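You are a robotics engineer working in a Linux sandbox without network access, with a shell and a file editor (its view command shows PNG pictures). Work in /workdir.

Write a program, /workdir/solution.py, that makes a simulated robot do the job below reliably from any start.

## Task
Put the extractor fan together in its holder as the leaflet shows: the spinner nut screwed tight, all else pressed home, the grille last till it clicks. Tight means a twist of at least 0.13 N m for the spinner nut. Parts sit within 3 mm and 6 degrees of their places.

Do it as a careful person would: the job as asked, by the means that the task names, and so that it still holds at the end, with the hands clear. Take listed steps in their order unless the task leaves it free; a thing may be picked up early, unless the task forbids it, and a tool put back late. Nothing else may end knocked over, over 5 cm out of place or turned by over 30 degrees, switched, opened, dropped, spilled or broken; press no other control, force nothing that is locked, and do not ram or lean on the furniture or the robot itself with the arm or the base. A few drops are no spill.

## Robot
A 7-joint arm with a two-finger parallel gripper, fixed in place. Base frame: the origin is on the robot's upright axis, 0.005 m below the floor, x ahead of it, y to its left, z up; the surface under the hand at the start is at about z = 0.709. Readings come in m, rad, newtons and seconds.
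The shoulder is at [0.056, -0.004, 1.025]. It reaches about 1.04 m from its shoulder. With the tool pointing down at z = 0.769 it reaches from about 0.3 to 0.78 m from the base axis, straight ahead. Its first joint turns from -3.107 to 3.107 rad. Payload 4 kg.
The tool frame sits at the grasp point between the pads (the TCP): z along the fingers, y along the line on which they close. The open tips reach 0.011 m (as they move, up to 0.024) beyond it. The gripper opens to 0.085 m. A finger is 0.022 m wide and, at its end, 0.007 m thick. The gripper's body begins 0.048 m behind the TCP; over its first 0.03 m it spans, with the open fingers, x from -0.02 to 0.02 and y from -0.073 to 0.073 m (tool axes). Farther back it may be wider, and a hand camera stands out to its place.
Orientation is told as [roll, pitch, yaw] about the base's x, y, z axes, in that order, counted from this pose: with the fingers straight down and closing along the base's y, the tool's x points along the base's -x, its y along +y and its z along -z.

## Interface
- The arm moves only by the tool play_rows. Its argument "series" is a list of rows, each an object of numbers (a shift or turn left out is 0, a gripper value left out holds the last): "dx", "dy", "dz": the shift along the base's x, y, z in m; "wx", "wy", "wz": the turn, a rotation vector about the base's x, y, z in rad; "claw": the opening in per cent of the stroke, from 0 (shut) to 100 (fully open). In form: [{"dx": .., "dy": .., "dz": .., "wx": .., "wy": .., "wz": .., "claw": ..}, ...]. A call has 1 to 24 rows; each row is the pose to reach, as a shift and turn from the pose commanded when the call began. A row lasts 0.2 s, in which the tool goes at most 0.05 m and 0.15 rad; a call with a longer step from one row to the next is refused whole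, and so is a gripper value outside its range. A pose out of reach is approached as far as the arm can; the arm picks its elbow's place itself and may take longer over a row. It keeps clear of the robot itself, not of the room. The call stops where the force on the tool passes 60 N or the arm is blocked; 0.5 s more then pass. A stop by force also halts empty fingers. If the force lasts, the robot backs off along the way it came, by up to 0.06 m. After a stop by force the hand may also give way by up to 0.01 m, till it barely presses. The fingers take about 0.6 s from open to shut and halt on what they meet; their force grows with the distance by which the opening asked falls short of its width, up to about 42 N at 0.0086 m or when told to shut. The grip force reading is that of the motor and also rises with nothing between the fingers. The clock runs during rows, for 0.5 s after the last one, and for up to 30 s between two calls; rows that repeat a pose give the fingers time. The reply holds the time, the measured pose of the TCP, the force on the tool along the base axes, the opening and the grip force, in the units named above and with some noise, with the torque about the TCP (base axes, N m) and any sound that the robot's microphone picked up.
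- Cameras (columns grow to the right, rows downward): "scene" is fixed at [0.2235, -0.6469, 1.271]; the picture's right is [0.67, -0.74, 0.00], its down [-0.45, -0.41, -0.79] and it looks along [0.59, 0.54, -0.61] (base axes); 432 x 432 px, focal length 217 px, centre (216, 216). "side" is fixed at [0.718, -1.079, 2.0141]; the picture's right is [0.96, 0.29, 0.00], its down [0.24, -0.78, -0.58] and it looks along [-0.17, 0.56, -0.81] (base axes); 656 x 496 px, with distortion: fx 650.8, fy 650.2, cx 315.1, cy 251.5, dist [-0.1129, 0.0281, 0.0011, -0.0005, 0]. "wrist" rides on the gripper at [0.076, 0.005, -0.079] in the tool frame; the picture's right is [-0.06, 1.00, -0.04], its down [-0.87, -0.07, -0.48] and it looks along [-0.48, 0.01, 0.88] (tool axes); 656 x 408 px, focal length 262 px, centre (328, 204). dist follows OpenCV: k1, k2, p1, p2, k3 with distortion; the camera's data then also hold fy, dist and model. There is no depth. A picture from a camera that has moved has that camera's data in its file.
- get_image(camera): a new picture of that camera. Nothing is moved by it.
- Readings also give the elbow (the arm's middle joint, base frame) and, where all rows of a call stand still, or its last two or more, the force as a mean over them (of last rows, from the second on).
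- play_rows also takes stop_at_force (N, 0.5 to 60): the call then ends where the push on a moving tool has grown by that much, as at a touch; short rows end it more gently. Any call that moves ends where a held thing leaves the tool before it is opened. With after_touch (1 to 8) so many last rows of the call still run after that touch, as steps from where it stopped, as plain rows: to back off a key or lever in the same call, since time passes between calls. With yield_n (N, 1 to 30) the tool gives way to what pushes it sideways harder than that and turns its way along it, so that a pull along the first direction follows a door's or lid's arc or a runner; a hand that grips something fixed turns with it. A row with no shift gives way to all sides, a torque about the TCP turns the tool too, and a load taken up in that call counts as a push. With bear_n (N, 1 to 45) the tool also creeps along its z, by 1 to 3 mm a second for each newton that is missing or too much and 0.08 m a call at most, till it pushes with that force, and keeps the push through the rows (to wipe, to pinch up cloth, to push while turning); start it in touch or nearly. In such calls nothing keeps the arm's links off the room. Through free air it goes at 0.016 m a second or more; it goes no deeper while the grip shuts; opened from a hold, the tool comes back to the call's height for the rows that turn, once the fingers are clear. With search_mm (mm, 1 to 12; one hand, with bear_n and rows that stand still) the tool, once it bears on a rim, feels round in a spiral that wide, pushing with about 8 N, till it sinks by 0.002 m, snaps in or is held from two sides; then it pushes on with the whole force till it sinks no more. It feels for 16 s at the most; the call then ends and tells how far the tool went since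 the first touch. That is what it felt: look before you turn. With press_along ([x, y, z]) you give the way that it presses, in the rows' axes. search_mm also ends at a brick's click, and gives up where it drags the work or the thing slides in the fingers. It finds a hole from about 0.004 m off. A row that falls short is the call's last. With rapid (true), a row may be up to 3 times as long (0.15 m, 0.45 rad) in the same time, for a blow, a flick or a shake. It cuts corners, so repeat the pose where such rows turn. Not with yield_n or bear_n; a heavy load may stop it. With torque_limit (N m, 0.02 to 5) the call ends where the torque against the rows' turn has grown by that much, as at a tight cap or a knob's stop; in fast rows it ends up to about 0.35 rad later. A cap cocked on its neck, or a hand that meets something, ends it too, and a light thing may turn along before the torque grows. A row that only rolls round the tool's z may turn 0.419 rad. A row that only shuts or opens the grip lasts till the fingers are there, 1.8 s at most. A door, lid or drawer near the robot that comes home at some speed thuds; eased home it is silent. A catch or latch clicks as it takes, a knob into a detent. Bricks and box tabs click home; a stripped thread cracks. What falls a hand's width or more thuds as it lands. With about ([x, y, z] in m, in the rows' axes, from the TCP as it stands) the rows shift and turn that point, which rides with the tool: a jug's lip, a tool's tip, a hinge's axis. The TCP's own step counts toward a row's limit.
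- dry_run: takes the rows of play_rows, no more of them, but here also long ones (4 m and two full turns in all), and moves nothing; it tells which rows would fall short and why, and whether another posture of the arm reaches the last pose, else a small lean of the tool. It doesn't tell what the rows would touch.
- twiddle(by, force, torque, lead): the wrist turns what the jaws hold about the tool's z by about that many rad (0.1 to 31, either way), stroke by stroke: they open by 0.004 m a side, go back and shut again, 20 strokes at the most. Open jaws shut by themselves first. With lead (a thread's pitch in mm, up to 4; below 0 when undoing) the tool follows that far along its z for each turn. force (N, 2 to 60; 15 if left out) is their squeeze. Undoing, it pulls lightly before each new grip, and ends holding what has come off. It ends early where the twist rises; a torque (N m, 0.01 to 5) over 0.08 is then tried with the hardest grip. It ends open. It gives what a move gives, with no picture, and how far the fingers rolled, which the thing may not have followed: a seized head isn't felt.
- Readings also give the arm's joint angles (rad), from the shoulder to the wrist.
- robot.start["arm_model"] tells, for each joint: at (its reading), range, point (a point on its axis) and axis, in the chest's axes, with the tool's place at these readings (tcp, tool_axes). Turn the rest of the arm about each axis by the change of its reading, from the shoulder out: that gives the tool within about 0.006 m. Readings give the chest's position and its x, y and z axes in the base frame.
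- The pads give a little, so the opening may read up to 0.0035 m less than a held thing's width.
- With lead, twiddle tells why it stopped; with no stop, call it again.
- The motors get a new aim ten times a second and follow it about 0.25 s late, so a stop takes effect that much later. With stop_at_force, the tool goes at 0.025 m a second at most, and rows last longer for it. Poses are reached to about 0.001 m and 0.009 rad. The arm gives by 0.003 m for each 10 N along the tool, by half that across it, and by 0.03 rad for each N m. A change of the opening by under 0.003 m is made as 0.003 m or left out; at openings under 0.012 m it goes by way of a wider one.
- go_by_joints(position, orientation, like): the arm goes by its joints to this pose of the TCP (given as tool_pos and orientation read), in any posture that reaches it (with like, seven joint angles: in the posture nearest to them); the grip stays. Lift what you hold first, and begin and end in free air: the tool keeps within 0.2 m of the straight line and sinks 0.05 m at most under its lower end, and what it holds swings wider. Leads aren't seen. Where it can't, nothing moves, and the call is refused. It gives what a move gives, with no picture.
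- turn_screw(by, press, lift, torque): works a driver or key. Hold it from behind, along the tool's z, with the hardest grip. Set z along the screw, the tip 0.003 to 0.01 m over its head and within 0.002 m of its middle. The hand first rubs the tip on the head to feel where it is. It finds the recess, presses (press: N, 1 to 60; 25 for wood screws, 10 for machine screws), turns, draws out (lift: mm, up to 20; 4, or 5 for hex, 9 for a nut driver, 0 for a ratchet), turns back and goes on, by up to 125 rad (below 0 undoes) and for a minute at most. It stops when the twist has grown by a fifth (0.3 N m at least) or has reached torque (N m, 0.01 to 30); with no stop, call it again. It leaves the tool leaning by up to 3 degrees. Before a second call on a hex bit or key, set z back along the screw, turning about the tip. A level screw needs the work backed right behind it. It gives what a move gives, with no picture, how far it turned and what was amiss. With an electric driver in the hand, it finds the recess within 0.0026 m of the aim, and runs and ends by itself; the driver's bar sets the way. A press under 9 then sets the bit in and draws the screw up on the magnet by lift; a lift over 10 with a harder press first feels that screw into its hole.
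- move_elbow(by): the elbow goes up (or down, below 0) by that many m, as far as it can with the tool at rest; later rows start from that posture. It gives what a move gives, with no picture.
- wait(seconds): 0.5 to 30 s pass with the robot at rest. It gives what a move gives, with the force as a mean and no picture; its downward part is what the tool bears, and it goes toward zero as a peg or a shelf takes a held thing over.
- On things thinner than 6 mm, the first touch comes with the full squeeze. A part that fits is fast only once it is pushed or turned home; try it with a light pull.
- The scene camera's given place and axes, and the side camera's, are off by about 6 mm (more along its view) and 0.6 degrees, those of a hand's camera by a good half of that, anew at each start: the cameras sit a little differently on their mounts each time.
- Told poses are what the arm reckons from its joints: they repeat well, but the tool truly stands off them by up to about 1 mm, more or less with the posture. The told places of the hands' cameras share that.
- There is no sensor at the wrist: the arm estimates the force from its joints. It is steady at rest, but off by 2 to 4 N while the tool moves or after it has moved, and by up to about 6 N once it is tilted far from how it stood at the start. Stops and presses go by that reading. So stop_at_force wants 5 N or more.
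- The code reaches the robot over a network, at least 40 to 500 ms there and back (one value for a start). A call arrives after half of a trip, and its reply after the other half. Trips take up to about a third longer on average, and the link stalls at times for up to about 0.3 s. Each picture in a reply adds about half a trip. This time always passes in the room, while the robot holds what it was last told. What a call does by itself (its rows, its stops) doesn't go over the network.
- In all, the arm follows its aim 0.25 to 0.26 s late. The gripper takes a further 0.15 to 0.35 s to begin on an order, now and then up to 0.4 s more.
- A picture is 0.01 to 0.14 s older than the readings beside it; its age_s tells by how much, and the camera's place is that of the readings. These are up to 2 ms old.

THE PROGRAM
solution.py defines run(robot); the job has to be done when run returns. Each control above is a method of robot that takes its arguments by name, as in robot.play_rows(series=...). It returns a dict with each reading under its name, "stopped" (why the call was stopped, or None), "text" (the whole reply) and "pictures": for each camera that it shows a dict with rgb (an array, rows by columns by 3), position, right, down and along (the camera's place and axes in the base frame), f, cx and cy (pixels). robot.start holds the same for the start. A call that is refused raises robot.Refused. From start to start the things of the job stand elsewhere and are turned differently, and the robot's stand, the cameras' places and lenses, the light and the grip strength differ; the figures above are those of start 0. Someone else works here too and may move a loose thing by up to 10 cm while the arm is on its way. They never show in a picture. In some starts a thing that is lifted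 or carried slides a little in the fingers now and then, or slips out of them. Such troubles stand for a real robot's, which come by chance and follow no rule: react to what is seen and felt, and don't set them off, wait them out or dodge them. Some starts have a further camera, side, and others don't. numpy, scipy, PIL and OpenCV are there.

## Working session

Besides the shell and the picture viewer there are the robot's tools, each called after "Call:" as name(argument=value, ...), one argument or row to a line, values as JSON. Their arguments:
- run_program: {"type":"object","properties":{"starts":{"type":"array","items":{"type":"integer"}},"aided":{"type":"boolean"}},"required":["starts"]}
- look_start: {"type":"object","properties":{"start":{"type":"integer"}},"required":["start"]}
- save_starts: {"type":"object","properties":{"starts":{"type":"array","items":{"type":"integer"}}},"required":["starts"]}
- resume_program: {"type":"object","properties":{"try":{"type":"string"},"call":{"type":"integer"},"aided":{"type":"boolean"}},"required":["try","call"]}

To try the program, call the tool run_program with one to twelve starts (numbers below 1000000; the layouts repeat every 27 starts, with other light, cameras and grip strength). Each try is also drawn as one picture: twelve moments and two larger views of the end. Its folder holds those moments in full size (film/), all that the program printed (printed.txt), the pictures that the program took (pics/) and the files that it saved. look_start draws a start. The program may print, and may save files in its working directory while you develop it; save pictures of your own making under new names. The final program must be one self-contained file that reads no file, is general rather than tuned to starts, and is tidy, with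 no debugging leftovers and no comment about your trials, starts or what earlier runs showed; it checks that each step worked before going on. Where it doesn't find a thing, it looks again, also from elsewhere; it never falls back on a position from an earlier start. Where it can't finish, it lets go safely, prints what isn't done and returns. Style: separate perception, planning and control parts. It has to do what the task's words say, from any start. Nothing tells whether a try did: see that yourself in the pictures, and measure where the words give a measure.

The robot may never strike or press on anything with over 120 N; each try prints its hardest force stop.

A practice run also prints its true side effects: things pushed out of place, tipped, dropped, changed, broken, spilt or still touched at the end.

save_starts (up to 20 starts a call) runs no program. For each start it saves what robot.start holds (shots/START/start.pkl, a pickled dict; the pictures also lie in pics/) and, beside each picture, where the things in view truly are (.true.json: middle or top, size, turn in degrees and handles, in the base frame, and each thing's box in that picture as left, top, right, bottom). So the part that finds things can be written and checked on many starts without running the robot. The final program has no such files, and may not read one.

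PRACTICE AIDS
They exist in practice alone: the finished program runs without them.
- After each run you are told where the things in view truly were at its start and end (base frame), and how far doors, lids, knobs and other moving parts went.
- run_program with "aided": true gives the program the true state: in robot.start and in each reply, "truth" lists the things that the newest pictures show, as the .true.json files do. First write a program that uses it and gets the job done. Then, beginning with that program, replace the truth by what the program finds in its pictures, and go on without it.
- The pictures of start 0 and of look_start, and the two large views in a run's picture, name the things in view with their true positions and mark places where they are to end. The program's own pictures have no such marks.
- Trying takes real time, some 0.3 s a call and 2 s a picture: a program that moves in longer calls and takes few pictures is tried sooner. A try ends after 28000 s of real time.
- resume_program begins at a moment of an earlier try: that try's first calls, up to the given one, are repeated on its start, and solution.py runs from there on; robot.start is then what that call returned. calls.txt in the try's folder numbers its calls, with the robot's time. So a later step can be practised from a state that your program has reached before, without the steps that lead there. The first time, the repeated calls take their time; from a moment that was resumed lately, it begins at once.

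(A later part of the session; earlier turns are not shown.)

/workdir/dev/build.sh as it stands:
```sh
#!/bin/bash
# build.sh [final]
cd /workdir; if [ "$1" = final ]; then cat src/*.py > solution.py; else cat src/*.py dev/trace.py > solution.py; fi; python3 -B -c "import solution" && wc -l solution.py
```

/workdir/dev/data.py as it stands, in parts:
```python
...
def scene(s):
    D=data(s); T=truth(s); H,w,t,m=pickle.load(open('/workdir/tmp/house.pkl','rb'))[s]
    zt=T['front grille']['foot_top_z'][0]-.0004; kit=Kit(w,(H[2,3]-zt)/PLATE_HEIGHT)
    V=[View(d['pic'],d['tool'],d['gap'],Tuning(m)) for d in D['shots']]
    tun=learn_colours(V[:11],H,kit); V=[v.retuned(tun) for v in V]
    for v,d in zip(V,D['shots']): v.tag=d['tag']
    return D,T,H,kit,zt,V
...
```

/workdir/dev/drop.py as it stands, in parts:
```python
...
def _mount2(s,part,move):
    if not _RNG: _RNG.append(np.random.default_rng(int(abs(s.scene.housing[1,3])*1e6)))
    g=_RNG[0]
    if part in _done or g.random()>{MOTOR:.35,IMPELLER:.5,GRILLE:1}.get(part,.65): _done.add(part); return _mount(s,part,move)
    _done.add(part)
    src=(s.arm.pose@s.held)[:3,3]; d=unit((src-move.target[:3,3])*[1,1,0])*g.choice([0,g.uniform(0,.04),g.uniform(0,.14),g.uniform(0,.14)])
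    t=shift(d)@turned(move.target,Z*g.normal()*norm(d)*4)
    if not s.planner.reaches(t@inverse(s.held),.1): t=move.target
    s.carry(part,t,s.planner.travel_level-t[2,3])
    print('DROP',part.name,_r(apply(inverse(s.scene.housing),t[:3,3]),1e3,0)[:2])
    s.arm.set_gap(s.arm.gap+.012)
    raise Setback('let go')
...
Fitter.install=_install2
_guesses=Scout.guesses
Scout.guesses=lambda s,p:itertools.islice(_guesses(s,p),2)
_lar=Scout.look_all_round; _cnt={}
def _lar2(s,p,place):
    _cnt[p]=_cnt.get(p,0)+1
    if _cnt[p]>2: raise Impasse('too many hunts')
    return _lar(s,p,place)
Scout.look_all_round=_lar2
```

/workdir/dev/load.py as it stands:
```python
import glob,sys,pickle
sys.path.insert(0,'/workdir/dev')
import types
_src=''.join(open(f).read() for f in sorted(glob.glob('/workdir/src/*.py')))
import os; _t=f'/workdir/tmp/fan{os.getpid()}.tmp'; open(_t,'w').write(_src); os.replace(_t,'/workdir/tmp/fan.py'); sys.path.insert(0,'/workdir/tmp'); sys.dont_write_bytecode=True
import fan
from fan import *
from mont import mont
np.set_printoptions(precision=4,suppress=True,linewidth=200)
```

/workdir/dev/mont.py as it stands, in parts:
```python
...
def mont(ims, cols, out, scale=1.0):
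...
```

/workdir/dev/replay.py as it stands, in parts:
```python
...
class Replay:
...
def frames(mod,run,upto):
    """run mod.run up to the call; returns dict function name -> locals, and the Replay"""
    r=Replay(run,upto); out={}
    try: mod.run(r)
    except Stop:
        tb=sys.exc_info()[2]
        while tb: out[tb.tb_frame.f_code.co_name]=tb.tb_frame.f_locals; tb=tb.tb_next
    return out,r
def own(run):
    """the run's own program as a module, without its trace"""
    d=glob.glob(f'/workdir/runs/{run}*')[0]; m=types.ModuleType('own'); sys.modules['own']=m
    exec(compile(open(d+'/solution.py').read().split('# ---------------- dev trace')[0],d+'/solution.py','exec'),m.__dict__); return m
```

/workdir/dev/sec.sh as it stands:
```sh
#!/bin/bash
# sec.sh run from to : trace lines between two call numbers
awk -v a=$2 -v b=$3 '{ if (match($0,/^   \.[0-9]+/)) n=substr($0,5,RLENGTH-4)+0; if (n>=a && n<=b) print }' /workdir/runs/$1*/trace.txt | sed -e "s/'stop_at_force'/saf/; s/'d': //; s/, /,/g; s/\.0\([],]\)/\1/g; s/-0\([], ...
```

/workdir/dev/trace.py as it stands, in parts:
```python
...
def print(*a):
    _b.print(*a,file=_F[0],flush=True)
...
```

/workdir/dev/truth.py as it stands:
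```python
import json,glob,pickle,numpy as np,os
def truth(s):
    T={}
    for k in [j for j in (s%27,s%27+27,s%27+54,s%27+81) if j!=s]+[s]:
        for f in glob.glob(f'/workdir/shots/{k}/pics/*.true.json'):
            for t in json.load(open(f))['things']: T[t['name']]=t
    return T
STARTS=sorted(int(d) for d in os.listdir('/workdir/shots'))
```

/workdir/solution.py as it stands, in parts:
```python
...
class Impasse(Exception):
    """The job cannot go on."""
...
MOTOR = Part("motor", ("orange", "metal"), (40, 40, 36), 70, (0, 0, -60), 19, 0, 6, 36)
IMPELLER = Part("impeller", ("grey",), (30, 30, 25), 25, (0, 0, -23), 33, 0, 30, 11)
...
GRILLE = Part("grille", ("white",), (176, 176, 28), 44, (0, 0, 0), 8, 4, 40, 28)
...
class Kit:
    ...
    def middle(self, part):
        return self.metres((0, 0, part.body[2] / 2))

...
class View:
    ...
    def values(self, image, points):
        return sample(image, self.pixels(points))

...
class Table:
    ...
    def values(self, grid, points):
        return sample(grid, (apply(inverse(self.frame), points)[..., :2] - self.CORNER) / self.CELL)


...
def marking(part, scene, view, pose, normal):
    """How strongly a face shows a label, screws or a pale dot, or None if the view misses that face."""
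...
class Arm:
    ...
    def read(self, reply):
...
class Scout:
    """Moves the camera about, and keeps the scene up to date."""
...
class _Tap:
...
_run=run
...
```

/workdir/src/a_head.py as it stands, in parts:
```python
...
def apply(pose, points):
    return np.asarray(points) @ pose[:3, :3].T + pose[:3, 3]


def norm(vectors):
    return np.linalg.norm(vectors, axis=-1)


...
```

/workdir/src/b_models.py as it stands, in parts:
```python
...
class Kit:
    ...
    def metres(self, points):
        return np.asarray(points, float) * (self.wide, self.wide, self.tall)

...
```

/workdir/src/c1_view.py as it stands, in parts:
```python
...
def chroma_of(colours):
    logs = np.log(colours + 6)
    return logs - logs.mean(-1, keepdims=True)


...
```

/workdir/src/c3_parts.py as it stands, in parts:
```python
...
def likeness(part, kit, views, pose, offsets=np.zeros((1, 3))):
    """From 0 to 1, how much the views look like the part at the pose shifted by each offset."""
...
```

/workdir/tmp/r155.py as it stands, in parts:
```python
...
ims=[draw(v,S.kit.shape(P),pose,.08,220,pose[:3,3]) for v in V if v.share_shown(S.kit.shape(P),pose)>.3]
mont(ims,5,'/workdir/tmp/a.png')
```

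```bash
cd /workdir && N=14 python3 dev/rep.py 027; grep -n "60 N\|passed\|too high" runs/027_start169/trace.txt | cut -c1-250
```

```text
027_start159 OK  t913 n409 cpu 47 mem 398 mot:rM! imp:M! spi:MtttP tim:rrrM! ter:rM! cap:MP hum:MP gri:M!
    .185 timer module: it left the fingers
    .197 FALLEN timer module ([-388,-114,-56],90,s0.66,table) (true,[-388,-114,-56],90)
027_start162 OK  t702 n341 cpu 38 mem 295 mot:rM! imp:M! spi:MtttP tim:rM! ter:M! cap:MP hum:MP gri:M!
027_start163 OK  t935 n367 cpu 38 mem 290 mot:rM! imp:M! spi:MttttP tim:rrM! ter:rM! cap:MP hum:MP gri:M!
027_start164 OK  t1049 n456 cpu 63 mem 400 mot:rM! imp:M! spi:MttttP tim:rrM! ter:rrrM! cap:MP hum:rMP gri:rM!
    .229 terminal block: it left the fingers
    .240 FALLEN terminal block ([194,77,-67],90,s0.67,table) (true,[193,77,-67],90)
    .419 grille: it left the fingers
    .430 FALLEN grille ([316,-15,-50],0,s0.61,table) (true,[315,-16,-51],0)
027_start165 OK  t982 n401 cpu 51 mem 345 mot:rrM! imp:MM! spi:MtttP tim:rM! ter:rrM! cap:MP hum:MP gri:M!
    .110 impeller: it is no longer where it was
    .121 FALLEN impeller ([-94,-190,-57],0,s0.50,table) (true,[-94,-190,-56],0)
027_start166 OK  t953 n394 cpu 52 mem 331 mot:rrM! imp:M! spi:MttttP tim:rrM! ter:rM! cap:MP hum:MP gri:M!
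    .43 motor: it is no longer where it was
    .55 FALLEN motor ([435,-177,-46],90,s0.64,table) (true,[434,-178,-47],90)
    .194 refused
    .197 refused
027_start167 OK  t920 n410 cpu 62 mem 335 mot:rrrM! imp:M! spi:MtttP tim:rM! ter:rrM! cap:MP hum:MP gri:M!
    .43 motor: it is no longer where it was
    .55 FALLEN motor ([295,76,-52],90,s0.50,table) (true,[295,75,-52],90)
027_start168 OK  t1591 n601 cpu 249 mem 492 mot:rMM! imp:rMMM! spi:MtttP tim:rrrrrM! ter:rrM! cap:MP hum:MP gri:M!
    .70 motor: it left the fingers
    .81 FALLEN motor ([-80,-178,-28],0,s0.54,table) (true,[-80,-178,-28],0)
    .87 motor: it moved while being looked at,or does not lie flat
    .98 FALLEN motor ([-146,-138,-28],0,s0.50,table) (true,[-145,-137,-28],0)
    .155 impeller: it left the fingers
    .168 FALLEN impeller ([146,-85,-49],0,s0.46,table) (true,[147,-84,-50],0)
    .180 heard thud
    .180 impeller: it left the fingers
    .193 FALLEN impeller ([165,-60,-49],0,s0.45,table) (true,[164,-61,-50],0)
    .276 timer module: it left the fingers
    .290 FALLEN timer module ([105,102,-54],90,s0.59,table) (true,[104,102,-54],90)
    .336 timer module: it left the fingers
    .347 FALLEN timer module ([189,-134,-54],90,s0.59,table) (true,[188,-134,-54],90)
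    .434 terminal block: it left the fingers
027_start169 OK  t931 n414 cpu 41 mem 304 mot:rrM! imp:M! spi:MtttP tim:rrM! ter:rM! cap:MP hum:MP gri:Mss!
283:   .243 play {'bear_n': 45, 'press_along': [0, 0, -1], 'd': [0.0, 0.0, 0.0]} t619 [496.5, 329.3, 794.6] [0.0, -0.0, -2.33] F [-1.0, -1.0, 2.0] g14.8 row 2: the force on the tool passed its limit at 60 N (the readings are from after the stop) hear
```

```bash
cd /workdir && bash dev/sec.sh 027_start169 237 245 | cut -c1-210;  bash dev/sec.sh 027_start169 378 414 | grep -v -E "go_b|play \{\[0,0,0\]" | cut -c1-230
```

```text
.237 play {[0.1,-0.2,0.1]} t612 [497.6,330,806.3] [0,0,-2.33] F [-2,-1,1] g14.8 
HOME [497.5,330.4,795.3] mouth 6.8
.238 play {saf: 7,[0,0,-12]} t614 [496.8,329.9,802.1] [0,0,-2.33] F [-1,-3,3] g14.8 row 6: F
.239 play {[-0.3,-2.2,-3.8]} t615 [497,329.6,801.1] [0,0,-2.33] F [-2,-2,7] g14.8 
.240 play {[-2.4,-2.4,-8]} t616 [497,329.8,799.9] [0,0,-2.33] F [-2,0,18] g14.8 
.241 play {[-0.7,-0.1,-3.1]} t617 [496.9,329.7,799.7] [0,0,-2.33] F [-2,-1,22] g14.8 
.242 play {[-2,-1.3,-6.7]} t618 [497.1,329.7,797.9] [0,0,-2.33] F [-2,2,29] g14.8 
.243 play {'bear_n': 45,'press_along': [0,0,-1],[0,0,0]} t619 [496.5,329.3,794.6] [0,0,-2.33] F [-1,-1,2] g14.8 row 2: the force on the tool passed its limit at 60 N (the readings are from after the stop) heard
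.244 play {[0,0,0]} t620 [497,329.7,794.1] [0,0,-2.33] F [-1,0,2] g21.6 
.245 play {[0,0,35.2]} t621 [497.2,329.7,829.7] [0,0,-2.33] F [0,-3,1] g21.6 
== terminal block call 245 cpu 30
.378 pic ([0.364,0.57,0.718],113,0)
.380 pic ([0.364,0.57,0.718],113,0)
PLAN [363.4,570.6,718.1] flips 0 mount pitch 0.0 w [36.9,54.9]
.383 pic ([0.364,0.57,0.718],113,0)
.384 play {saf: 10,[0.2,-0.2,-55.4]} t861 [363.4,569.9,748.6] [0,0,-2.74] F [-2,-2,2] g55.1 
.386 pic ([0.364,0.57,0.718],113,0,'inhand',[0,0,31])
HELD d [0.2,0,0] [0,0,0.5] l0.39
.387 play {[0,0,55]} t864 [363.4,570,804] [0,0,-2.74] F [-1,0,-1] g36.9 
.390 pic ([0.452,0.37,0.822],137,0,'inhand',[0,0,31])
HELD d [0,-0.1,-1.2] [0,-0.1,-0.2] l0.52
.391 play {[-0.1,0.1,-29.6]} t871 [451.1,370.2,823] [0,0,-2.32] F [0,0,2] g36.9 
HOME [451.4,370.3,811.6] mouth 7.8
.392 play {saf: 7,[0,0,-12.4]} t873 [451.3,370.9,819.6] [0,0,-2.32] F [-1,-1,2] g36.9 row 6: F
.393 play {'bear_n': 12,'search_mm': 4,'press_along': [0,0,-1],[0,0,0]} t890 [453,370.2,819] [0,0.01,-2.32] F [-2,0,8] g36.9 
.394 play {[-3.3,-2.3,-8.2]} t891 [451.8,369.6,818.8] [0,0,-2.32] F [0,0,20] g36.9 
.395 play {[-2,-2.3,-7.9]} t892 [450.9,369,818.7] [0,0,-2.32] F [0,-1,30] g36.9 
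.396 play {[3.5,2.8,12.6]} t894 [451.4,368.3,818.5] [0,0,-2.32] F [-1,-4,13] g36.9 
.397 play {[0.6,-0.9,3.7]} t894 [450.6,366.6,818.7] [0,0,-2.32] F [-1,0,10] g36.9 
.398 play {[-0.1,0.7,2.5]} t895 [450,366,818.7] [0,0,-2.32] F [-1,-1,5] g36.9 
.399 play {[0,0,15]} t896 [450.4,366.5,832.9] [0,0,-2.31] F [0,-1,-1] g36.9 
.401 pic ([0.452,0.37,0.822],132,0,'inhand',[0,0,29])
HELD d [1,0,-3] [0,0,5.2] l0.43
.402 play {[-0.6,-0.4,-29.4]} t900 [450.6,369.8,821.7] [0,0,-2.23] F [-1,0,0] g36.9 
HOME [450.8,369.6,809.8] mouth 7.8
.403 play {saf: 7,[0,0,-12.9]} t902 [451.2,369.6,816.6] [0,0,-2.23] F [-1,0,-1] g36.9 row 6: F
.404 play {'bear_n': 12,'search_mm': 4,'press_along': [0,0,-1],[0,0,0]} t920 [451.2,370,812.3] [0,0,-2.25] F [1,-1,6] g36.9 
.405 play {[-1,-2.9,-7.7]} t920 [451.3,370,812] [0,0,-2.25] F [1,0,17] g36.9 
.406 play {[-1,-2.2,-7.5]} t922 [451.3,369.9,811.9] [0,0,-2.25] F [0,1,27] g36.9 
.407 play {[-0.6,0.3,-1.9]} t922 [451.3,369.9,811.9] [0,0,-2.25] F [-1,0,31] g36.9 
.408 play {'bear_n': 45,'press_along': [0,0,-1],[0,0,0]} t924 [451.1,370.1,811.1] [0,0.01,-2.25] F [-5,-3,43] g36.9  heard: snap
.409 play {[3.3,4.5,19.4]} t926 [451.1,370,811.2] [0,0.01,-2.25] F [-2,-1,14] g36.9 
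.410 play {[0.7,1.1,5.6]} t927 [451.1,370,811.2] [0,0.01,-2.25] F [-2,-2,7] g36.9 
.411 play {[0,-0.2,2]} t928 [451.1,370,811.2] [0,0.01,-2.25] F [-1,1,4] g36.9 
.413 play {[0,0,32.1]} t930 [451.2,368.1,842.7] [0,0.01,-2.28] F [-1,-1,-2] g43.7 
.414 play {[0,0,50]} t931 [451.2,367.7,893.2] [0,0.01,-2.28] F [0,1,1] g43.7 
The fan is assembled.
END calls 414 cpu 41 mem 304
```

```bash
cd /workdir && python3 - <<'E'
s=open('dev/drop.py').read()
s=s[:s.index('_guesses=Scout.guesses')]+'''_lar=Scout.look_all_round; _cnt={}
def _lar2(s,p,place):
    _cnt[p]=_cnt.get(p,0)+1
    if _cnt[p]>5: raise Impasse('too many hunts')
    return _lar(s,p,place)
Scout.look_all_round=_lar2
'''
s=s.replace('{MOTOR:.35,IMPELLER:.5,GRILLE:1}.get(part,.65)','{MOTOR:.4,IMPELLER:.4,GRILLE:.7}.get(part,.5)')
open('dev/drop.py','w').write(s)
E
bash dev/build.sh && cat dev/drop.py >> solution.py; rm -rf runs/01[4-8]*/pics runs/02[0-5]*/pics
```

```text
2106 solution.py
```

Call:
run_program(
  starts=[8,9,10,11,12,13],
  aided=true,
)

```text
start 8: the program ran to its end; ended at 1901 s after 747 calls; force stops 0; side effects: none; picture: runs/028_start8/film.png
truly, at the start (base frame, m): capacitor middle [0.606, -0.206, 0.672], turned 135.0 degrees; humidity sensor middle [0.509, 0.155, 0.672], turned -170.0 degrees; fan motor middle [0.548, -0.22, 0.68], turned 99.0 degrees; impeller middle [0.686, -0.369, 0.673], turned -170.0 degrees; spinner nut middle [0.598, 0.393, 0.67], turned 74.0 degrees; timer module middle [0.599, -0.365, 0.669], turned -23.0 degrees; terminal block middle [0.532, -0.358, 0.669], turned -59.0 degrees; front grille middle [0.64, 0.248, 0.682], turned -44.0 degrees; fan housing middle [0.666, -0.086, 0.696], turned -91.0 degrees
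truly, at the end (base frame, m): capacitor middle [0.726, -0.087, 0.732], turned 89.0 degrees; humidity sensor middle [0.606, -0.084, 0.732], turned 127.0 degrees; fan motor middle [0.666, -0.085, 0.699], turned -142.0 degrees; impeller middle [0.666, -0.085, 0.712], turned -152.0 degrees; spinner nut middle [0.679, -0.057, 0.71], turned 54.0 degrees; timer module middle [0.665, -0.145, 0.732], turned -91.0 degrees; terminal block middle [0.667, -0.025, 0.732], turned -92.0 degrees; front grille middle [0.666, -0.085, 0.743], turned -91.0 degrees; fan housing middle [0.666, -0.085, 0.696], turned -91.0 degrees; leaflet middle [0.909, -0.131, 0.776], turned -77.0 degrees

start 9: the program ran to its end; ended at 2425 s after 1026 calls; force stops 0; side effects: none; picture: runs/028_start9/film.png
truly, at the start (base frame, m): capacitor middle [0.376, -0.141, 0.742], turned 145.0 degrees; humidity sensor middle [0.484, -0.422, 0.742], turned 13.0 degrees; fan motor middle [0.352, -0.309, 0.753], turned 145.0 degrees; impeller middle [0.572, -0.416, 0.743], turned -115.0 degrees; spinner nut middle [0.371, 0.144, 0.74], turned 166.0 degrees; timer module middle [0.41, 0.114, 0.74], turned 172.0 degrees; terminal block middle [0.36, -0.4, 0.741], turned 64.0 degrees; front grille middle [0.578, 0.101, 0.753], turned -102.0 degrees; fan housing middle [0.557, -0.174, 0.768], turned -94.0 degrees
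truly, at the end (base frame, m): capacitor middle [0.564, -0.207, 0.788], turned -150.0 degrees; humidity sensor middle [0.484, -0.168, 0.807], turned 24.0 degrees; fan motor middle [0.557, -0.174, 0.771], turned -157.0 degrees; impeller middle [0.557, -0.174, 0.786], turned -69.0 degrees; spinner nut middle [0.557, -0.174, 0.808], turned 65.0 degrees; timer module middle [0.552, -0.247, 0.807], turned 86.0 degrees; terminal block middle [0.562, -0.1, 0.806], turned -94.0 degrees; front grille middle [0.557, -0.174, 0.818], turned -93.0 degrees; fan housing middle [0.557, -0.174, 0.768], turned -94.0 degrees; leaflet middle [0.814, -0.196, 0.854], turned -103.0 degrees

start 10: the program ran to its end; ended at 1476 s after 619 calls; force stops 0; side effects: none; picture: runs/028_start10/film.png
truly, at the start (base frame, m): capacitor middle [0.52, 0.331, 0.8], turned 85.0 degrees; humidity sensor middle [0.412, 0.126, 0.8], turned -51.0 degrees; fan motor middle [0.464, 0.384, 0.81], turned 133.0 degrees; impeller middle [0.568, -0.012, 0.802], turned 10.0 degrees; spinner nut middle [0.627, -0.266, 0.798], turned 117.0 degrees; timer module middle [0.719, -0.126, 0.797], turned 32.0 degrees; terminal block middle [0.404, 0.308, 0.797], turned -80.0 degrees; front grille middle [0.518, 0.601, 0.812], turned -125.0 degrees; fan housing middle [0.598, 0.178, 0.829], turned -88.0 degrees
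truly, at the end (base frame, m): humidity sensor middle [0.527, 0.175, 0.872], turned 22.0 degrees; fan motor middle [0.598, 0.178, 0.832], turned -114.0 degrees; impeller middle [0.598, 0.178, 0.848], turned 36.0 degrees; timer module middle [0.601, 0.107, 0.872], turned -88.0 degrees; terminal block middle [0.596, 0.249, 0.871], turned -88.0 degrees; front grille middle [0.598, 0.178, 0.884], turned -178.0 degrees; fan housing middle [0.598, 0.178, 0.829], turned -88.0 degrees; leaflet middle [0.935, 0.179, 0.93], turned -82.0 degrees

start 11: the program ran to its end; ended at 1242 s after 531 calls; force stops 0; side effects: none; picture: runs/028_start11/film.png
truly, at the start (base frame, m): capacitor middle [0.204, -0.841, 0.668], turned 31.0 degrees; humidity sensor middle [0.771, -0.095, 0.668], turned -4.0 degrees; fan motor middle [0.159, -0.49, 0.68], turned 59.0 degrees; impeller middle [0.284, -0.313, 0.67], turned 158.0 degrees; spinner nut middle [0.631, -0.062, 0.666], turned -74.0 degrees; timer module middle [0.209, -0.636, 0.668], turned 45.0 degrees; terminal block middle [0.325, -0.544, 0.667], turned -108.0 degrees; front grille middle [0.602, -0.21, 0.679], turned -118.0 degrees; fan housing middle [0.446, -0.464, 0.693], turned -135.0 degrees
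truly, at the end (base frame, m): capacitor middle [0.498, -0.514, 0.73], turned -135.0 degrees; humidity sensor middle [0.395, -0.412, 0.73], turned -49.0 degrees; fan motor middle [0.447, -0.463, 0.696], turned 169.0 degrees; impeller middle [0.447, -0.463, 0.71], turned 158.0 degrees; spinner nut middle [0.447, -0.463, 0.73], turned 119.0 degrees; timer module middle [0.395, -0.515, 0.73], turned -135.0 degrees; terminal block middle [0.498, -0.412, 0.729], turned 45.0 degrees; front grille middle [0.447, -0.463, 0.74], turned -135.0 degrees; fan housing middle [0.447, -0.463, 0.693], turned -135.0 degrees; leaflet middle [0.685, -0.621, 0.794], turned -128.0 degrees

start 12: the program ran to its end; ended at 1059 s after 371 calls; force stops 0; side effects: none; picture: runs/028_start12/film.png
truly, at the start (base frame, m): capacitor middle [0.473, -0.285, 0.838], turned -21.0 degrees; humidity sensor middle [0.119, -0.635, 0.838], turned -24.0 degrees; fan motor middle [0.274, -0.548, 0.848], turned 97.0 degrees; impeller middle [0.159, -0.829, 0.84], turned -104.0 degrees; spinner nut middle [0.346, -0.393, 0.836], turned 112.0 degrees; timer module middle [0.103, -0.69, 0.835], turned 66.0 degrees; terminal block middle [0.525, -0.208, 0.835], turned 159.0 degrees; front grille middle [0.653, -0.306, 0.85], turned 60.0 degrees
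truly, at the end (base frame, m): capacitor middle [0.473, -0.285, 0.838], turned -21.0 degrees; humidity sensor middle [0.119, -0.635, 0.838], turned -24.0 degrees; fan motor middle [0.436, -0.513, 0.869], turned 171.0 degrees; impeller middle [0.421, -0.536, 0.89], turned -12.0 degrees; spinner nut middle [0.346, -0.393, 0.836], turned 112.0 degrees; timer module middle [0.103, -0.69, 0.835], turned 66.0 degrees; terminal block middle [0.525, -0.208, 0.835], turned 159.0 degrees; front grille middle [0.653, -0.306, 0.85], turned 60.0 degrees

start 13: the program ran to its end; ended at 1470 s after 621 calls; force stops 0; side effects: none; picture: runs/028_start13/film.png
truly, at the start (base frame, m): capacitor middle [0.257, -0.552, 0.723], turned 85.0 degrees; humidity sensor middle [0.435, -0.156, 0.723], turned 117.0 degrees; fan motor middle [0.052, -0.629, 0.73], turned 171.0 degrees; impeller middle [0.199, -0.664, 0.724], turned 147.0 degrees; spinner nut middle [0.306, -0.358, 0.721], turned -78.0 degrees; timer module middle [0.327, -0.608, 0.719], turned 20.0 degrees; terminal block middle [0.513, -0.198, 0.719], turned -106.0 degrees; front grille middle [0.555, -0.329, 0.734], turned 38.0 degrees; fan housing middle [0.41, -0.465, 0.749], turned -135.0 degrees
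truly, at the end (base frame, m): capacitor middle [0.454, -0.508, 0.789], turned 45.0 degrees; humidity sensor middle [0.365, -0.422, 0.789], turned 71.0 degrees; fan motor middle [0.409, -0.465, 0.752], turned 79.0 degrees; impeller middle [0.409, -0.465, 0.768], turned 162.0 degrees; spinner nut middle [0.409, -0.465, 0.79], turned -99.0 degrees; timer module middle [0.366, -0.509, 0.789], turned 45.0 degrees; terminal block middle [0.453, -0.421, 0.789], turned -134.0 degrees; front grille middle [0.409, -0.465, 0.801], turned 46.0 degrees; fan housing middle [0.409, -0.465, 0.749], turned -134.0 degrees; leaflet middle [0.618, -0.651, 0.834], turned -124.0 degrees
```

```bash
cd /workdir; N=40 python3 dev/rep.py 028 | grep -v "heard thud\|refused" | sed 's/FALLEN //; s/ module//; s/ block//; s/humidity //; s/spinner //'
```

```text
028_start10 OK  t1476 n619 cpu 115 mem 433 mot:rMrM! imp:M! spi:MMtttP tim:rMrM! ter:rMrrM! cap:MP hum:MrrMP gri:rMM!
    .83 motor ([-20,-81,27],80,s0.61,askew) (true,[-19,-80,27],81)
    .178 nut ([0,0,21],0,s0.55,mouth) (true,[-0,-1,20],0)
    .247 timer ([202,36,-63],90,s0.65,table) (true,[201,36,-63],90)
    .341 terminal ([-27,-16,-3],89,s0.67,askew) (true,[-26,-15,-3],91)
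    .470 sensor ([10,-199,-63],90,s0.51,table) (true,[10,-198,-63],90)
    .599 grille ([-129,-36,-3],29,s0.72,askew) (true,[-129,-35,-4],30)
028_start11 OK  t1242 n531 cpu 108 mem 419 mot:rMrM! imp:M! spi:MMtttP tim:MrM! ter:rMrM! cap:rMP hum:MP gri:MPMs!
    .89 motor ([-11,10,-19],51,s0.60,askew) (true,[-12,11,-20],52)
    .182 nut ([0,0,17],2,s0.53,mouth) (true,[-0,1,16],0)
    .229 timer ([85,0,15],84,s0.61,askew) (true,[84,1,15],84)
    .316 terminal ([-68,3,15],60,s0.60,askew) (true,[-68,3,15],59)
    .486 grille ([-2,1,27],3,s0.58,mouth) (true,[-2,2,27],3)
    .497 grille: its top is 7.5 mm off
    .508 grille ([-4,3,29],3,s0.58,askew) (true,[-3,4,27],3)
028_start12 BAD t1058 n371 cpu 761 mem 445 mot:rrMrrrM! imp:rM
    .104 motor None (true,[25,-17,-10],6)
    .118 motor: there is no way to take it
    .130 motor ([-137,183,-48],90,s0.28,table) (true,[25,-17,-10],6)
    .134 motor: there is no way to take it
    .154 motor: it is no longer where it was
    .167 motor ([-138,183,-48],90,s0.31,table) (true,[25,-17,-10],6)
    .175 motor: there is no way to take it
    .187 motor ([-138,183,-48],90,s0.30,table) (true,[25,-17,-10],6)
    .194 motor: it is no longer where it was
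    .221 motor: the fingers shut to 12.1 mm instead of 38.9 mm
    .235 motor ([25,-18,-9],4,s0.64,askew) (true,[25,-17,-10],6)
    .303 impeller ([26,5,-6],75,s0.39,askew) (true,[26,5,-7],75)
    .303 impeller: there is no way to take it
    .314 impeller ([27,5,-6],74,s0.40,askew) (true,[26,5,-7],75)
    .314 impeller: there is no way to take it
    .336 impeller ([26,5,-6],75,s0.39,askew) (true,[26,5,-7],75)
    .336 impeller: there is no way to take it
    .347 impeller ([26,5,-6],75,s0.41,askew) (true,[26,5,-7],75)
    .347 impeller: there is no way to take it
    .358 impeller ([26,5,-6],75,s0.39,askew) (true,[26,5,-7],75)
    .358 impeller: there is no way to take it
    .371 IMPASSE too many hunts
    .371 Stopped,as too many hunts. Not fitted: impeller,nut,timer,terminal,capacitor,sensor,grille
028_start13 OK  t1470 n621 cpu 182 mem 454 mot:rMrM! imp:M! spi:MrMtttP tim:rrrMrM! ter:rMrM! cap:MrrP hum:MP gri:M!
    .83 motor ([-9,14,-20],44,s0.58,askew) (true,[-10,14,-20],44)
    .181 nut ([-39,-110,-57],0,s0.64,table) (true,[-38,-110,-57],0)
    .273 timer: it left the fingers
    .285 timer ([233,-161,-59],90,s0.61,table) (true,[234,-162,-59],90)
    .335 timer ([72,3,15],83,s0.57,askew) (true,[72,2,15],83)
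    .428 terminal ([-169,-51,-26],1,s0.69,askew) (true,[-170,-51,-27],0)
    .495 capacitor ([2,60,11],12,s0.35,askew) (true,[0,62,11],0)
    .499 capacitor: the fingers shut to 36.4 mm instead of 31.5 mm
    .512 capacitor ([-2,63,8],97,s0.39,askew) (true,[1,61,11],0)
    .516 capacitor: the fingers shut to 38.5 mm instead of 31.5 mm
    .540 capacitor ([-0,60,11],8,s0.36,mouth) (true,[0,62,11],0)
028_start8 OK  t1901 n747 cpu 273 mem 503 mot:rM! imp:MP! spi:Mrrr tim:rrM! ter:rrM! cap:rMrMP hum:MrrrrrMP gri:M!
    .112 impeller ([-0,-1,-8],1,s0.57,mouth) (true,[-1,-1,-8],0)
    .150 nut ([-29,11,-14],17,s0.56,askew) (true,[-29,12,-12],35)
    .150 nut: there is no way to take it
    .162 nut ([-29,10,-13],12,s0.56,askew) (true,[-29,12,-12],35)
    .168 nut: the fingers shut to 16 mm instead of 23.2 mm
    .198 nut ([-29,11,-14],12,s0.57,askew) (true,[-28,13,-12],35)
    .202 nut: the fingers shut to 0 mm instead of 23.2 mm
    .232 nut ([-29,9,-12],17,s0.57,askew) (true,[-29,12,-12],42)
    .236 nut: the fingers shut to 0 mm instead of 23.2 mm
    .266 nut ([-30,11,-13],20,s0.56,askew) (true,[-29,13,-12],39)
    .266 nut: there is no way to take it
    .279 IMPASSE too many hunts
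    .471 capacitor ([14,51,16],3,s0.39,askew) (true,[14,51,17],0)
    .539 sensor: it left the fingers
    .550 sensor ([-186,10,-54],90,s0.40,table) (true,[-185,10,-53],90)
028_start9 OK  t2425 n1026 cpu 413 mem 566 mot:rrM! imp:MrM! spi:MrMtttP tim:rMrrM! ter:MMrrrM! cap:Mr hum:MrrrrrMsP gri:MMsssMsssMss!
    .136 impeller ([75,13,19],0,s0.54,askew) (true,[74,14,19],0)
    .211 nut ([-167,-160,-51],90,s0.52,table) (true,[-168,-160,-52],90)
    .318 timer ([-33,-25,4],59,s0.70,askew) (true,[-33,-24,4],60)
    .322 timer: the fingers shut to 26.4 mm instead of 22.1 mm
    .336 timer ([-29,-22,5],9,s0.58,askew) (true,[-28,-22,5],21)
    .391 terminal: it left the fingers
    .402 terminal ([243,-183,-55],0,s0.76,table) (true,[243,-183,-55],0)
    .428 terminal ([-30,-9,-3],3,s0.63,askew) (true,[-30,-9,-1],90)
    .454 terminal: it left the fingers
    .465 terminal ([197,-159,-56],90,s0.73,table) (true,[197,-159,-56],90)
    .538 capacitor None (true,[32,10,-8],92)
    .559 capacitor: there is no way to take it
    .571 capacitor ([-251,28,-22],55,s0.36,askew) (true,[32,10,-8],92)
    .575 capacitor: the fingers shut to 0 mm instead of 37.9 mm
    .596 capacitor None (true,[32,10,-8],92)
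    .614 capacitor None (true,[32,10,-8],92)
    .630 capacitor: it moved while being looked at,or does not lie flat
    .644 capacitor ([-186,258,40],81,s0.31,askew) (true,[32,10,-8],92)
    .644 capacitor: there is no way to take it
    .647 IMPASSE too many hunts
    .675 sensor ([-0,-72,13],13,s0.57,askew) (true,[1,-74,12],0)
    .679 sensor: the fingers shut to 22 mm instead of 17.8 mm
    .692 sensor ([0,-71,13],12,s0.56,askew) (true,[-0,-73,12],0)
    .697 sensor: the fingers shut to 20.4 mm instead of 17.8 mm
    .718 sensor ([0,-70,13],14,s0.54,askew) (true,[1,-73,12],0)
    .722 sensor: the fingers shut to 24.1 mm instead of 17.8 mm
    .733 sensor ([-0,-71,13],12,s0.56,askew) (true,[-1,-72,12],0)
    .737 sensor: the fingers shut to 25.2 mm instead of 17.8 mm
    .748 sensor ([1,-70,13],13,s0.58,askew) (true,[-1,-72,12],0)
    .833 grille ([-1,-0,34],1,s0.56,askew) (true,[-2,-2,32],0)
    .876 grille: it did not find its way in
    .897 grille ([-319,-2,-43],0,s0.63,table) (true,[-319,-1,-43],0)
    .956 grille: it did not find its way in
    .977 grille ([-320,1,-43],0,s0.60,table) (true,[-321,1,-43],0)
```

```bash
cd /workdir && grep SCENE runs/028_start9/trace.txt; grep -h HOUSE runs/028_start9/trace.txt | tr -d '\n' | sed 's/HOUSE d//g'; echo; bash dev/sec.sh 028_start9 833 1026 | grep -E "inhand|HELD|HOME|saf: 7|search_mm|PLAN" | sed "s/'bear_n': 12,'search_mm': 4,'press_along': \[0,0,-1\],\[0,0,0\]/S/" | cut -c1-120 | head -52; python3 - <<'E'
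import pickle
st,log=pickle.load(open('/workdir/runs/028_start9/log.pkl','rb'))
last=None
for i,l in enumerate(log):
    if l[0]=='get_image':
        for t in l[2]['truth']:
            if t['name']=='fan housing' and (t['centre'],t['yaw'])!=last: last=(t['centre'],t['yaw']); print(i+1,last,end='; ')
E
```

```text
SCENE [557.2, -174.1, 796.5] -94.2 [1.115, 1.003] zt 731.1 mount [0.3, 0.7, -1.3] missing []
  [0.7, -0.2] 0.02  [-0.3, -0.0] -0.02  [-0.7, 0.7] -0.03  [-0.2, 0.3] 0.02  [-0.1, -0.6] -0.02  [0.0, 0.0] -0.0
PLAN [556.4,-172.8,830.6] flips 0 mount pitch 1.0 w [44.6,62.6]
.838 pic ([0.556,-0.172,0.828],-95,0,'inhand',[-1,0,33])
HELD d [-0.2,-0.1,0] [0,0,0.5] l0.26
.841 pic ([0.556,-0.174,0.856],-93,1,'inhand',[-1,0,32])
HELD d [0.2,0,0.9] [0,0.6,-0.2] l0.40
HOME [557.2,-174.1,849.7] mouth 8.0
.843 play {saf: 7,[0,0,-13.7]} t2058 [557.3,-174.5,861] [0,-0.01,2.81] F [0,1,2] g44.5 row 4: F
.844 play {S} t2075 [556.8,-176,860.9] [0,0,2.82] F [2,0,7] g43.9 
.852 pic ([0.555,-0.173,0.857],-94,1,'inhand',[-2,0,33])
HELD d [-0.1,0,0.7] [0,-0.1,-0.2] l0.51
HOME [557,-174.1,849.5] mouth 8.0
.858 play {saf: 7,[0,0,-12.7]} t2089 [557.2,-173.4,860.9] [0,0,2.81] F [0,0,0] g43.9 row 5: F
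.859 play {S} t2106 [557.2,-176.1,860.7] [0,0,2.82] F [-1,0,4] g43.9 
.866 pic ([0.555,-0.173,0.858],-95,0,'inhand',[-2,0,32])
HELD d [-0.1,0,0.3] [0,-0.3,0.4] l0.47
HOME [557,-174.1,849.2] mouth 8.0
.868 play {saf: 7,[0,0,-12.2]} t2115 [557.2,-174.2,860.4] [0,0,2.82] F [1,0,2] g43.9 row 4: F
.869 play {S} t2132 [556.2,-176.4,860.4] [0,0.01,2.84] F [-1,-1,8] g43.9 
.881 pic ([0.58,0.145,0.806],-64,0,'inhand',[-2,0,32])
HELD d [-0.2,0.1,0.1] [0,-0.4,0.6] l0.46
PLAN [578.5,144.7,753.2] flips 0 mount pitch 0.0 w [44.6,62.6]
.907 pic ([0.579,0.145,0.753],-64,0,'inhand',[1,0,31])
HELD d [0.1,0,0] [0,0,0.2] l0.30
.911 pic ([0.557,-0.174,0.858],-94,0,'inhand',[1,0,31])
HELD d [-0.1,0.1,-1.5] [-0.1,-0.2,-0.2] l0.52
HOME [556.2,-173.6,847.5] mouth 8.0
.917 play {saf: 7,[0,0,-13.2]} t2210 [556,-173,859.3] [0,0,2.81] F [0,0,2] g44.5 row 4: F
.918 play {S} t2227 [555.8,-174.2,859] [0,0.01,2.8] F [1,2,6] g43.9 
.927 pic ([0.557,-0.173,0.857],-94,1,'inhand',[1,0,30])
HELD d [-0.2,0.1,-1.2] [0,-0.6,0.2] l0.55
HOME [556.1,-173.6,847.8] mouth 8.0
.933 play {saf: 7,[0,0,-12.4]} t2241 [557,-173.6,859.1] [0,0.01,2.82] F [-1,0,1] g43.9 row 4: F
.934 play {S} t2258 [556.8,-172.6,857.6] [0,0.01,2.83] F [-2,2,7] g43.9 
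.944 pic ([0.557,-0.174,0.859],-95,1,'inhand',[1,0,29])
HELD d [-0.1,0,-3.6] [0,-0.5,0.8] l0.43
HOME [556.1,-173.7,845.4] mouth 8.0
.948 play {saf: 7,[0,0,-13.5]} t2272 [556.4,-174.3,857.5] [0,0.01,2.83] F [0,0,0] g43.9 row 4: F
.949 play {S} t2289 [556.9,-174.7,857.5] [0,0.01,2.84] F [0,1,8] g43.9 
.961 pic ([0.581,0.145,0.806],-65,0,'inhand',[1,0,29])
HELD d [-0.1,0.1,-3.2] [-0.1,-0.4,1.3] l0.54
PLAN [581.1,146,753.2] flips 0 mount pitch 0.0 w [44.6,62.6]
.987 pic ([0.581,0.146,0.753],-64,0,'inhand',[0,0,31])
HELD d [0.3,0,0] [0,0,0.3] l0.31
.991 pic ([0.556,-0.174,0.858],-94,1,'inhand',[0,0,30])
HELD d [-0.1,-0.1,-1.4] [0,-0.2,-0.3] l0.56
HOME [556.3,-173.8,847.6] mouth 8.0
.997 play {saf: 7,[0,0,-13.8]} t2363 [556.5,-173.9,859.1] [0,0,2.81] F [0,1,-2] g43.9 row 4: F
.998 play {S} t2380 [556.8,-175.6,859.2] [0,0.01,2.82] F [-1,2,8] g43.9 
.1008 pic ([0.557,-0.174,0.857],-96,1,'inhand',[1,-1,31])
HELD d [0.2,0,-1.2] [0,0.3,1.4] l0.55
HOME [556.4,-173.8,847.9] mouth 8.0
.1014 play {saf: 7,[0,0,-13.3]} t2395 [557.1,-173.9,857.7] [0,0,2.84] F [0,0,-1] g43.9 row 4: F
8 ([0.557, -0.174, 0.768], -94.0); 44 ([0.558, -0.174, 0.768], -94.0); 113 ([0.557, -0.174, 0.768], -94.0); 188 ([0.557, -0.173, 0.768], -94.0); 271 ([0.557, -0.174, 0.768], -94.0); 312 ([0.557, -0.173, 0.768], -94.0); 513 ([0.557, -0.174, 0.768], -94.0); 684 ([0.557, -0.173, 0.768], -94.0); 704 ([0.558, -0.174, 0.768], -94.0); 727 ([0.558, -0.173, 0.768], -94.0); 755 ([0.551, -0.176, 0.77], -98.0); 809 ([0.551, -0.175, 0.77], -98.0); 852 ([0.553, -0.177, 0.77], -99.0); 866 ([0.551, -0.18, 0.77], -98.0); 881 ([0.55, -0.179, 0.77], -97.0); 927 ([0.551, -0.179, 0.77], -97.0); 944 ([0.553, -0.178, 0.77], -96.0); 961 ([0.551, -0.179, 0.77], -97.0); 1008 ([0.557, -0.175, 0.769], -95.0); 
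```

```bash
cd /workdir && export OMP_NUM_THREADS=1 OPENBLAS_NUM_THREADS=1 && cat > dev/scores.py <<'E'
"""final likeness of every look_on_table in a run (own program)"""
import sys,io,contextlib,numpy as np; sys.path.insert(0,'/workdir/dev')
import replay
run=sys.argv[1]; m=replay.own(run); out=[]
old=m.Scout.look_on_table
def f(s,part,place):
    pose,views=old(s,part,place)
    if pose is not None:
        r=s.arm.robot; tr=[t for t in r.log[r.i-1][2]['truth'] if part.name in t['name']]
        ok=bool(tr) and m.norm(m.apply(pose,s.scene.kit.metres((0,0,part.height/2)))-tr[0]['centre'])<.006
        out.append(f"{part.name[:3]}{'' if ok else '-FALSE'} {m.likeness(part,s.scene.kit,views,pose)[0]:.2f}")
    return pose,views
m.Scout.look_on_table=f
with contextlib.redirect_stdout(io.StringIO()): replay.frames(m,run,int(sys.argv[2]) if len(sys.argv)>2 else 10**9)
print('\n'.join(out))
E
(echo "028_start12 225"; for s in 159 162 163 164 165 166 167 169; do echo 027_start$s; done; for s in 152 153 154 156 158 160; do echo 025_start$s; done) | timeout 570 xargs -P2 -L1 python3 dev/scores.py > tmp/scores.txt; sort tmp/scores.txt | awk '{a[$1]=a[$1]" "substr($2,3)} END{for(k in a) print k,a[k]}'; bash dev/sec.sh 028_start8 530 700 | grep -E "PLAN|MARK" | cut -c1-120 | tail -22
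```

```text
tim  60 61 62 62 62 63 64 65 65 66 66 67 67 67 67 68 68 68 68 68 69 69 69 69 69 69 69 69 70 70 70 70 71 71 71 72 72
ter  63 64 66 67 69 69 70 70 71 71 72 72 73 73 73 73 74 74 74 75 75 75 75 75 75 75 75 76 76 76 77 77 77 79
cap  47 54 55 57 58 58 59 60 61 62 63 64 64 65
mot  40 41 44 45 45 47 48 49 49 49 50 52 53 53 53 54 54 54 55 55 55 56 56 56 56 56 57 57 57 57 59 59 61 61 62 63 64 65
imp  42 45 48 48 48 49 49 50 50 52 53 53 53 54 54
hum  43 51 52 55 58 59 59 59 61 62 62 65 66 67 68 68
gri  57 57 57 58 58 59 60 60 61 61 61 62 65 65 66
spi  54 61 63 64 64 66 66 67 68 70 70 71 71 72 72 74
MARK [(0,[]),(0,[0])]
MARK [(0,[0]),(0,[0])]
MARK [(0,[0]),(0,[0])]
PLAN [651.5,73,668.7] flips 1 ('to',[643,68],1) pitch 0.0 w [14.6,32.6]
MARK [(1,[0,0]),(-1,[])]
MARK [(0,[]),(0,[0])]
MARK [(0,[0]),(0,[0])]
MARK [(0,[0]),(0,[0])]
PLAN [649.2,76.5,668.7] flips 1 ('to',[650,75],0) pitch 28.0 w [14.6,32.6]
MARK [(-1,[]),(1,[0,0])]
MARK [(-1,[]),(1,[0,0,0])]
MARK [(-1,[]),(1,[0,0,0,0])]
MARK [(-1,[]),(1,[0,0,0,0])]
PLAN [650.3,75.4,671.7] flips 2 ('to',[600,76],1) pitch 28.0 w [14.6,32.6]
MARK [(0,[0]),(0,[])]
MARK [(0,[0]),(0,[0])]
MARK [(0,[0]),(0,[0])]
MARK [(0,[0]),(0,[0])]
PLAN [610.2,78.3,668.7] flips 1 ('to',[610,76],0) pitch 28.0 w [14.6,32.6]
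MARK [(1,[0.194,0.224]),(-1,[])]
MARK [(1,[0.194,0.224]),(-1,[])]
PLAN [609.3,76.9,671.7] flips 0 mount pitch 0.0 w [14.6,32.6]
```

```bash
cd /workdir && export OMP_NUM_THREADS=1 OPENBLAS_NUM_THREADS=1 && cat > dev/dots.py <<'E'
"""collect sensor end-face samples by replay"""
import sys,io,contextlib,types,glob,pickle,numpy as np,cv2; sys.path.insert(0,'/workdir/dev')
import replay
run=sys.argv[1]; d=glob.glob(f'/workdir/runs/{run}*')[0]; m=types.ModuleType('own'); sys.modules['own']=m
exec(compile(open(d+'/solution.py').read(),'own','exec'),m.__dict__); out={}
old=m.right_way_up
def f(part,scene,views,pose):
    if part is m.SENSOR:
        for v in views:
            for n in (m.Z,-m.Z):
                if (s:=m.marking(part,scene,v,pose,n)) is not None:
                    half=scene.kit.metres(part.body)/2; c=scene.kit.middle(part)+n*half; g=np.linspace(-1.3,1.3,53)
                    P=m.apply(pose,[[c+half*(a*m.X+b*m.Y) for a in g] for b in g])
                    out[len(out)]=(run,s,float(pose[2,:3]@n),v.values(v.smooth,P),v.tuning.white,v.tuning.table)
    return old(part,scene,views,pose)
m.right_way_up=f
r=replay.Replay(run)
with contextlib.redirect_stdout(io.StringIO()):
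    try: m._run(m._Tap(r))
    except replay.Stop: pass
pickle.dump(list(out.values()),open(f'/workdir/tmp/dots_{run}.pkl','wb'))
E
python3 dev/rep.py 023 024 025 026 027 028 | grep -o "^0[^ ]*\|hum:[A-Za-z]*r[A-Za-z]*" | grep -B1 hum | grep ^0 | tr '\n' ' '; printf "028_start8\n028_start10\n027_start164\n" | timeout 570 xargs -P2 -L1 python3 dev/dots.py; ls tmp/dots*
```

```text
023_start137 025_start158 027_start164 028_start10 028_start8 028_start9 tmp/dots_027_start164.pkl
tmp/dots_028_start10.pkl
tmp/dots_028_start8.pkl
```

```bash
cd /workdir && export OMP_NUM_THREADS=1 OPENBLAS_NUM_THREADS=1 && printf "025_start158\n027_start162\n027_start163\n027_start165\n027_start169\n027_start167\n" | timeout 570 xargs -P2 -L1 python3 dev/dots.py; cat > tmp/dots_show.py <<'E'
import sys; sys.path.insert(0,'/workdir/dev')
from data import *
ims=[]
for f in sorted(glob.glob('/workdir/tmp/dots_0*.pkl')):
    for run,s,up,img,white,table in pickle.load(open(f,'rb')):
        ch=chroma_of(img)-chroma_of(white); g=np.linspace(-1.3,1.3,53); r=np.hypot(*np.meshgrid(g,g))
        mid,ring=r<.3,(r>.72)&(r<.85)
        a=np.log(img[mid][:,0].mean()+6)-np.log(np.median(img[ring][:,0])+6)
        im=cv2.resize(np.uint8(img),(106,106),interpolation=cv2.INTER_CUBIC)
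        for k,t in enumerate((f'{run[9:]} {s:.2f}',f'r{a:.2f} g{ch[mid][:,1].mean()/np.median(ch[ring][:,1]):.2f}')): cv2.putText(im,t,(1,11+91*k),0,.4,(255,255,0),1)
        ims.append(im)
mont(ims,10,'/workdir/tmp/a.png')
E
python3 tmp/dots_show.py
```

```text
(no output)
```

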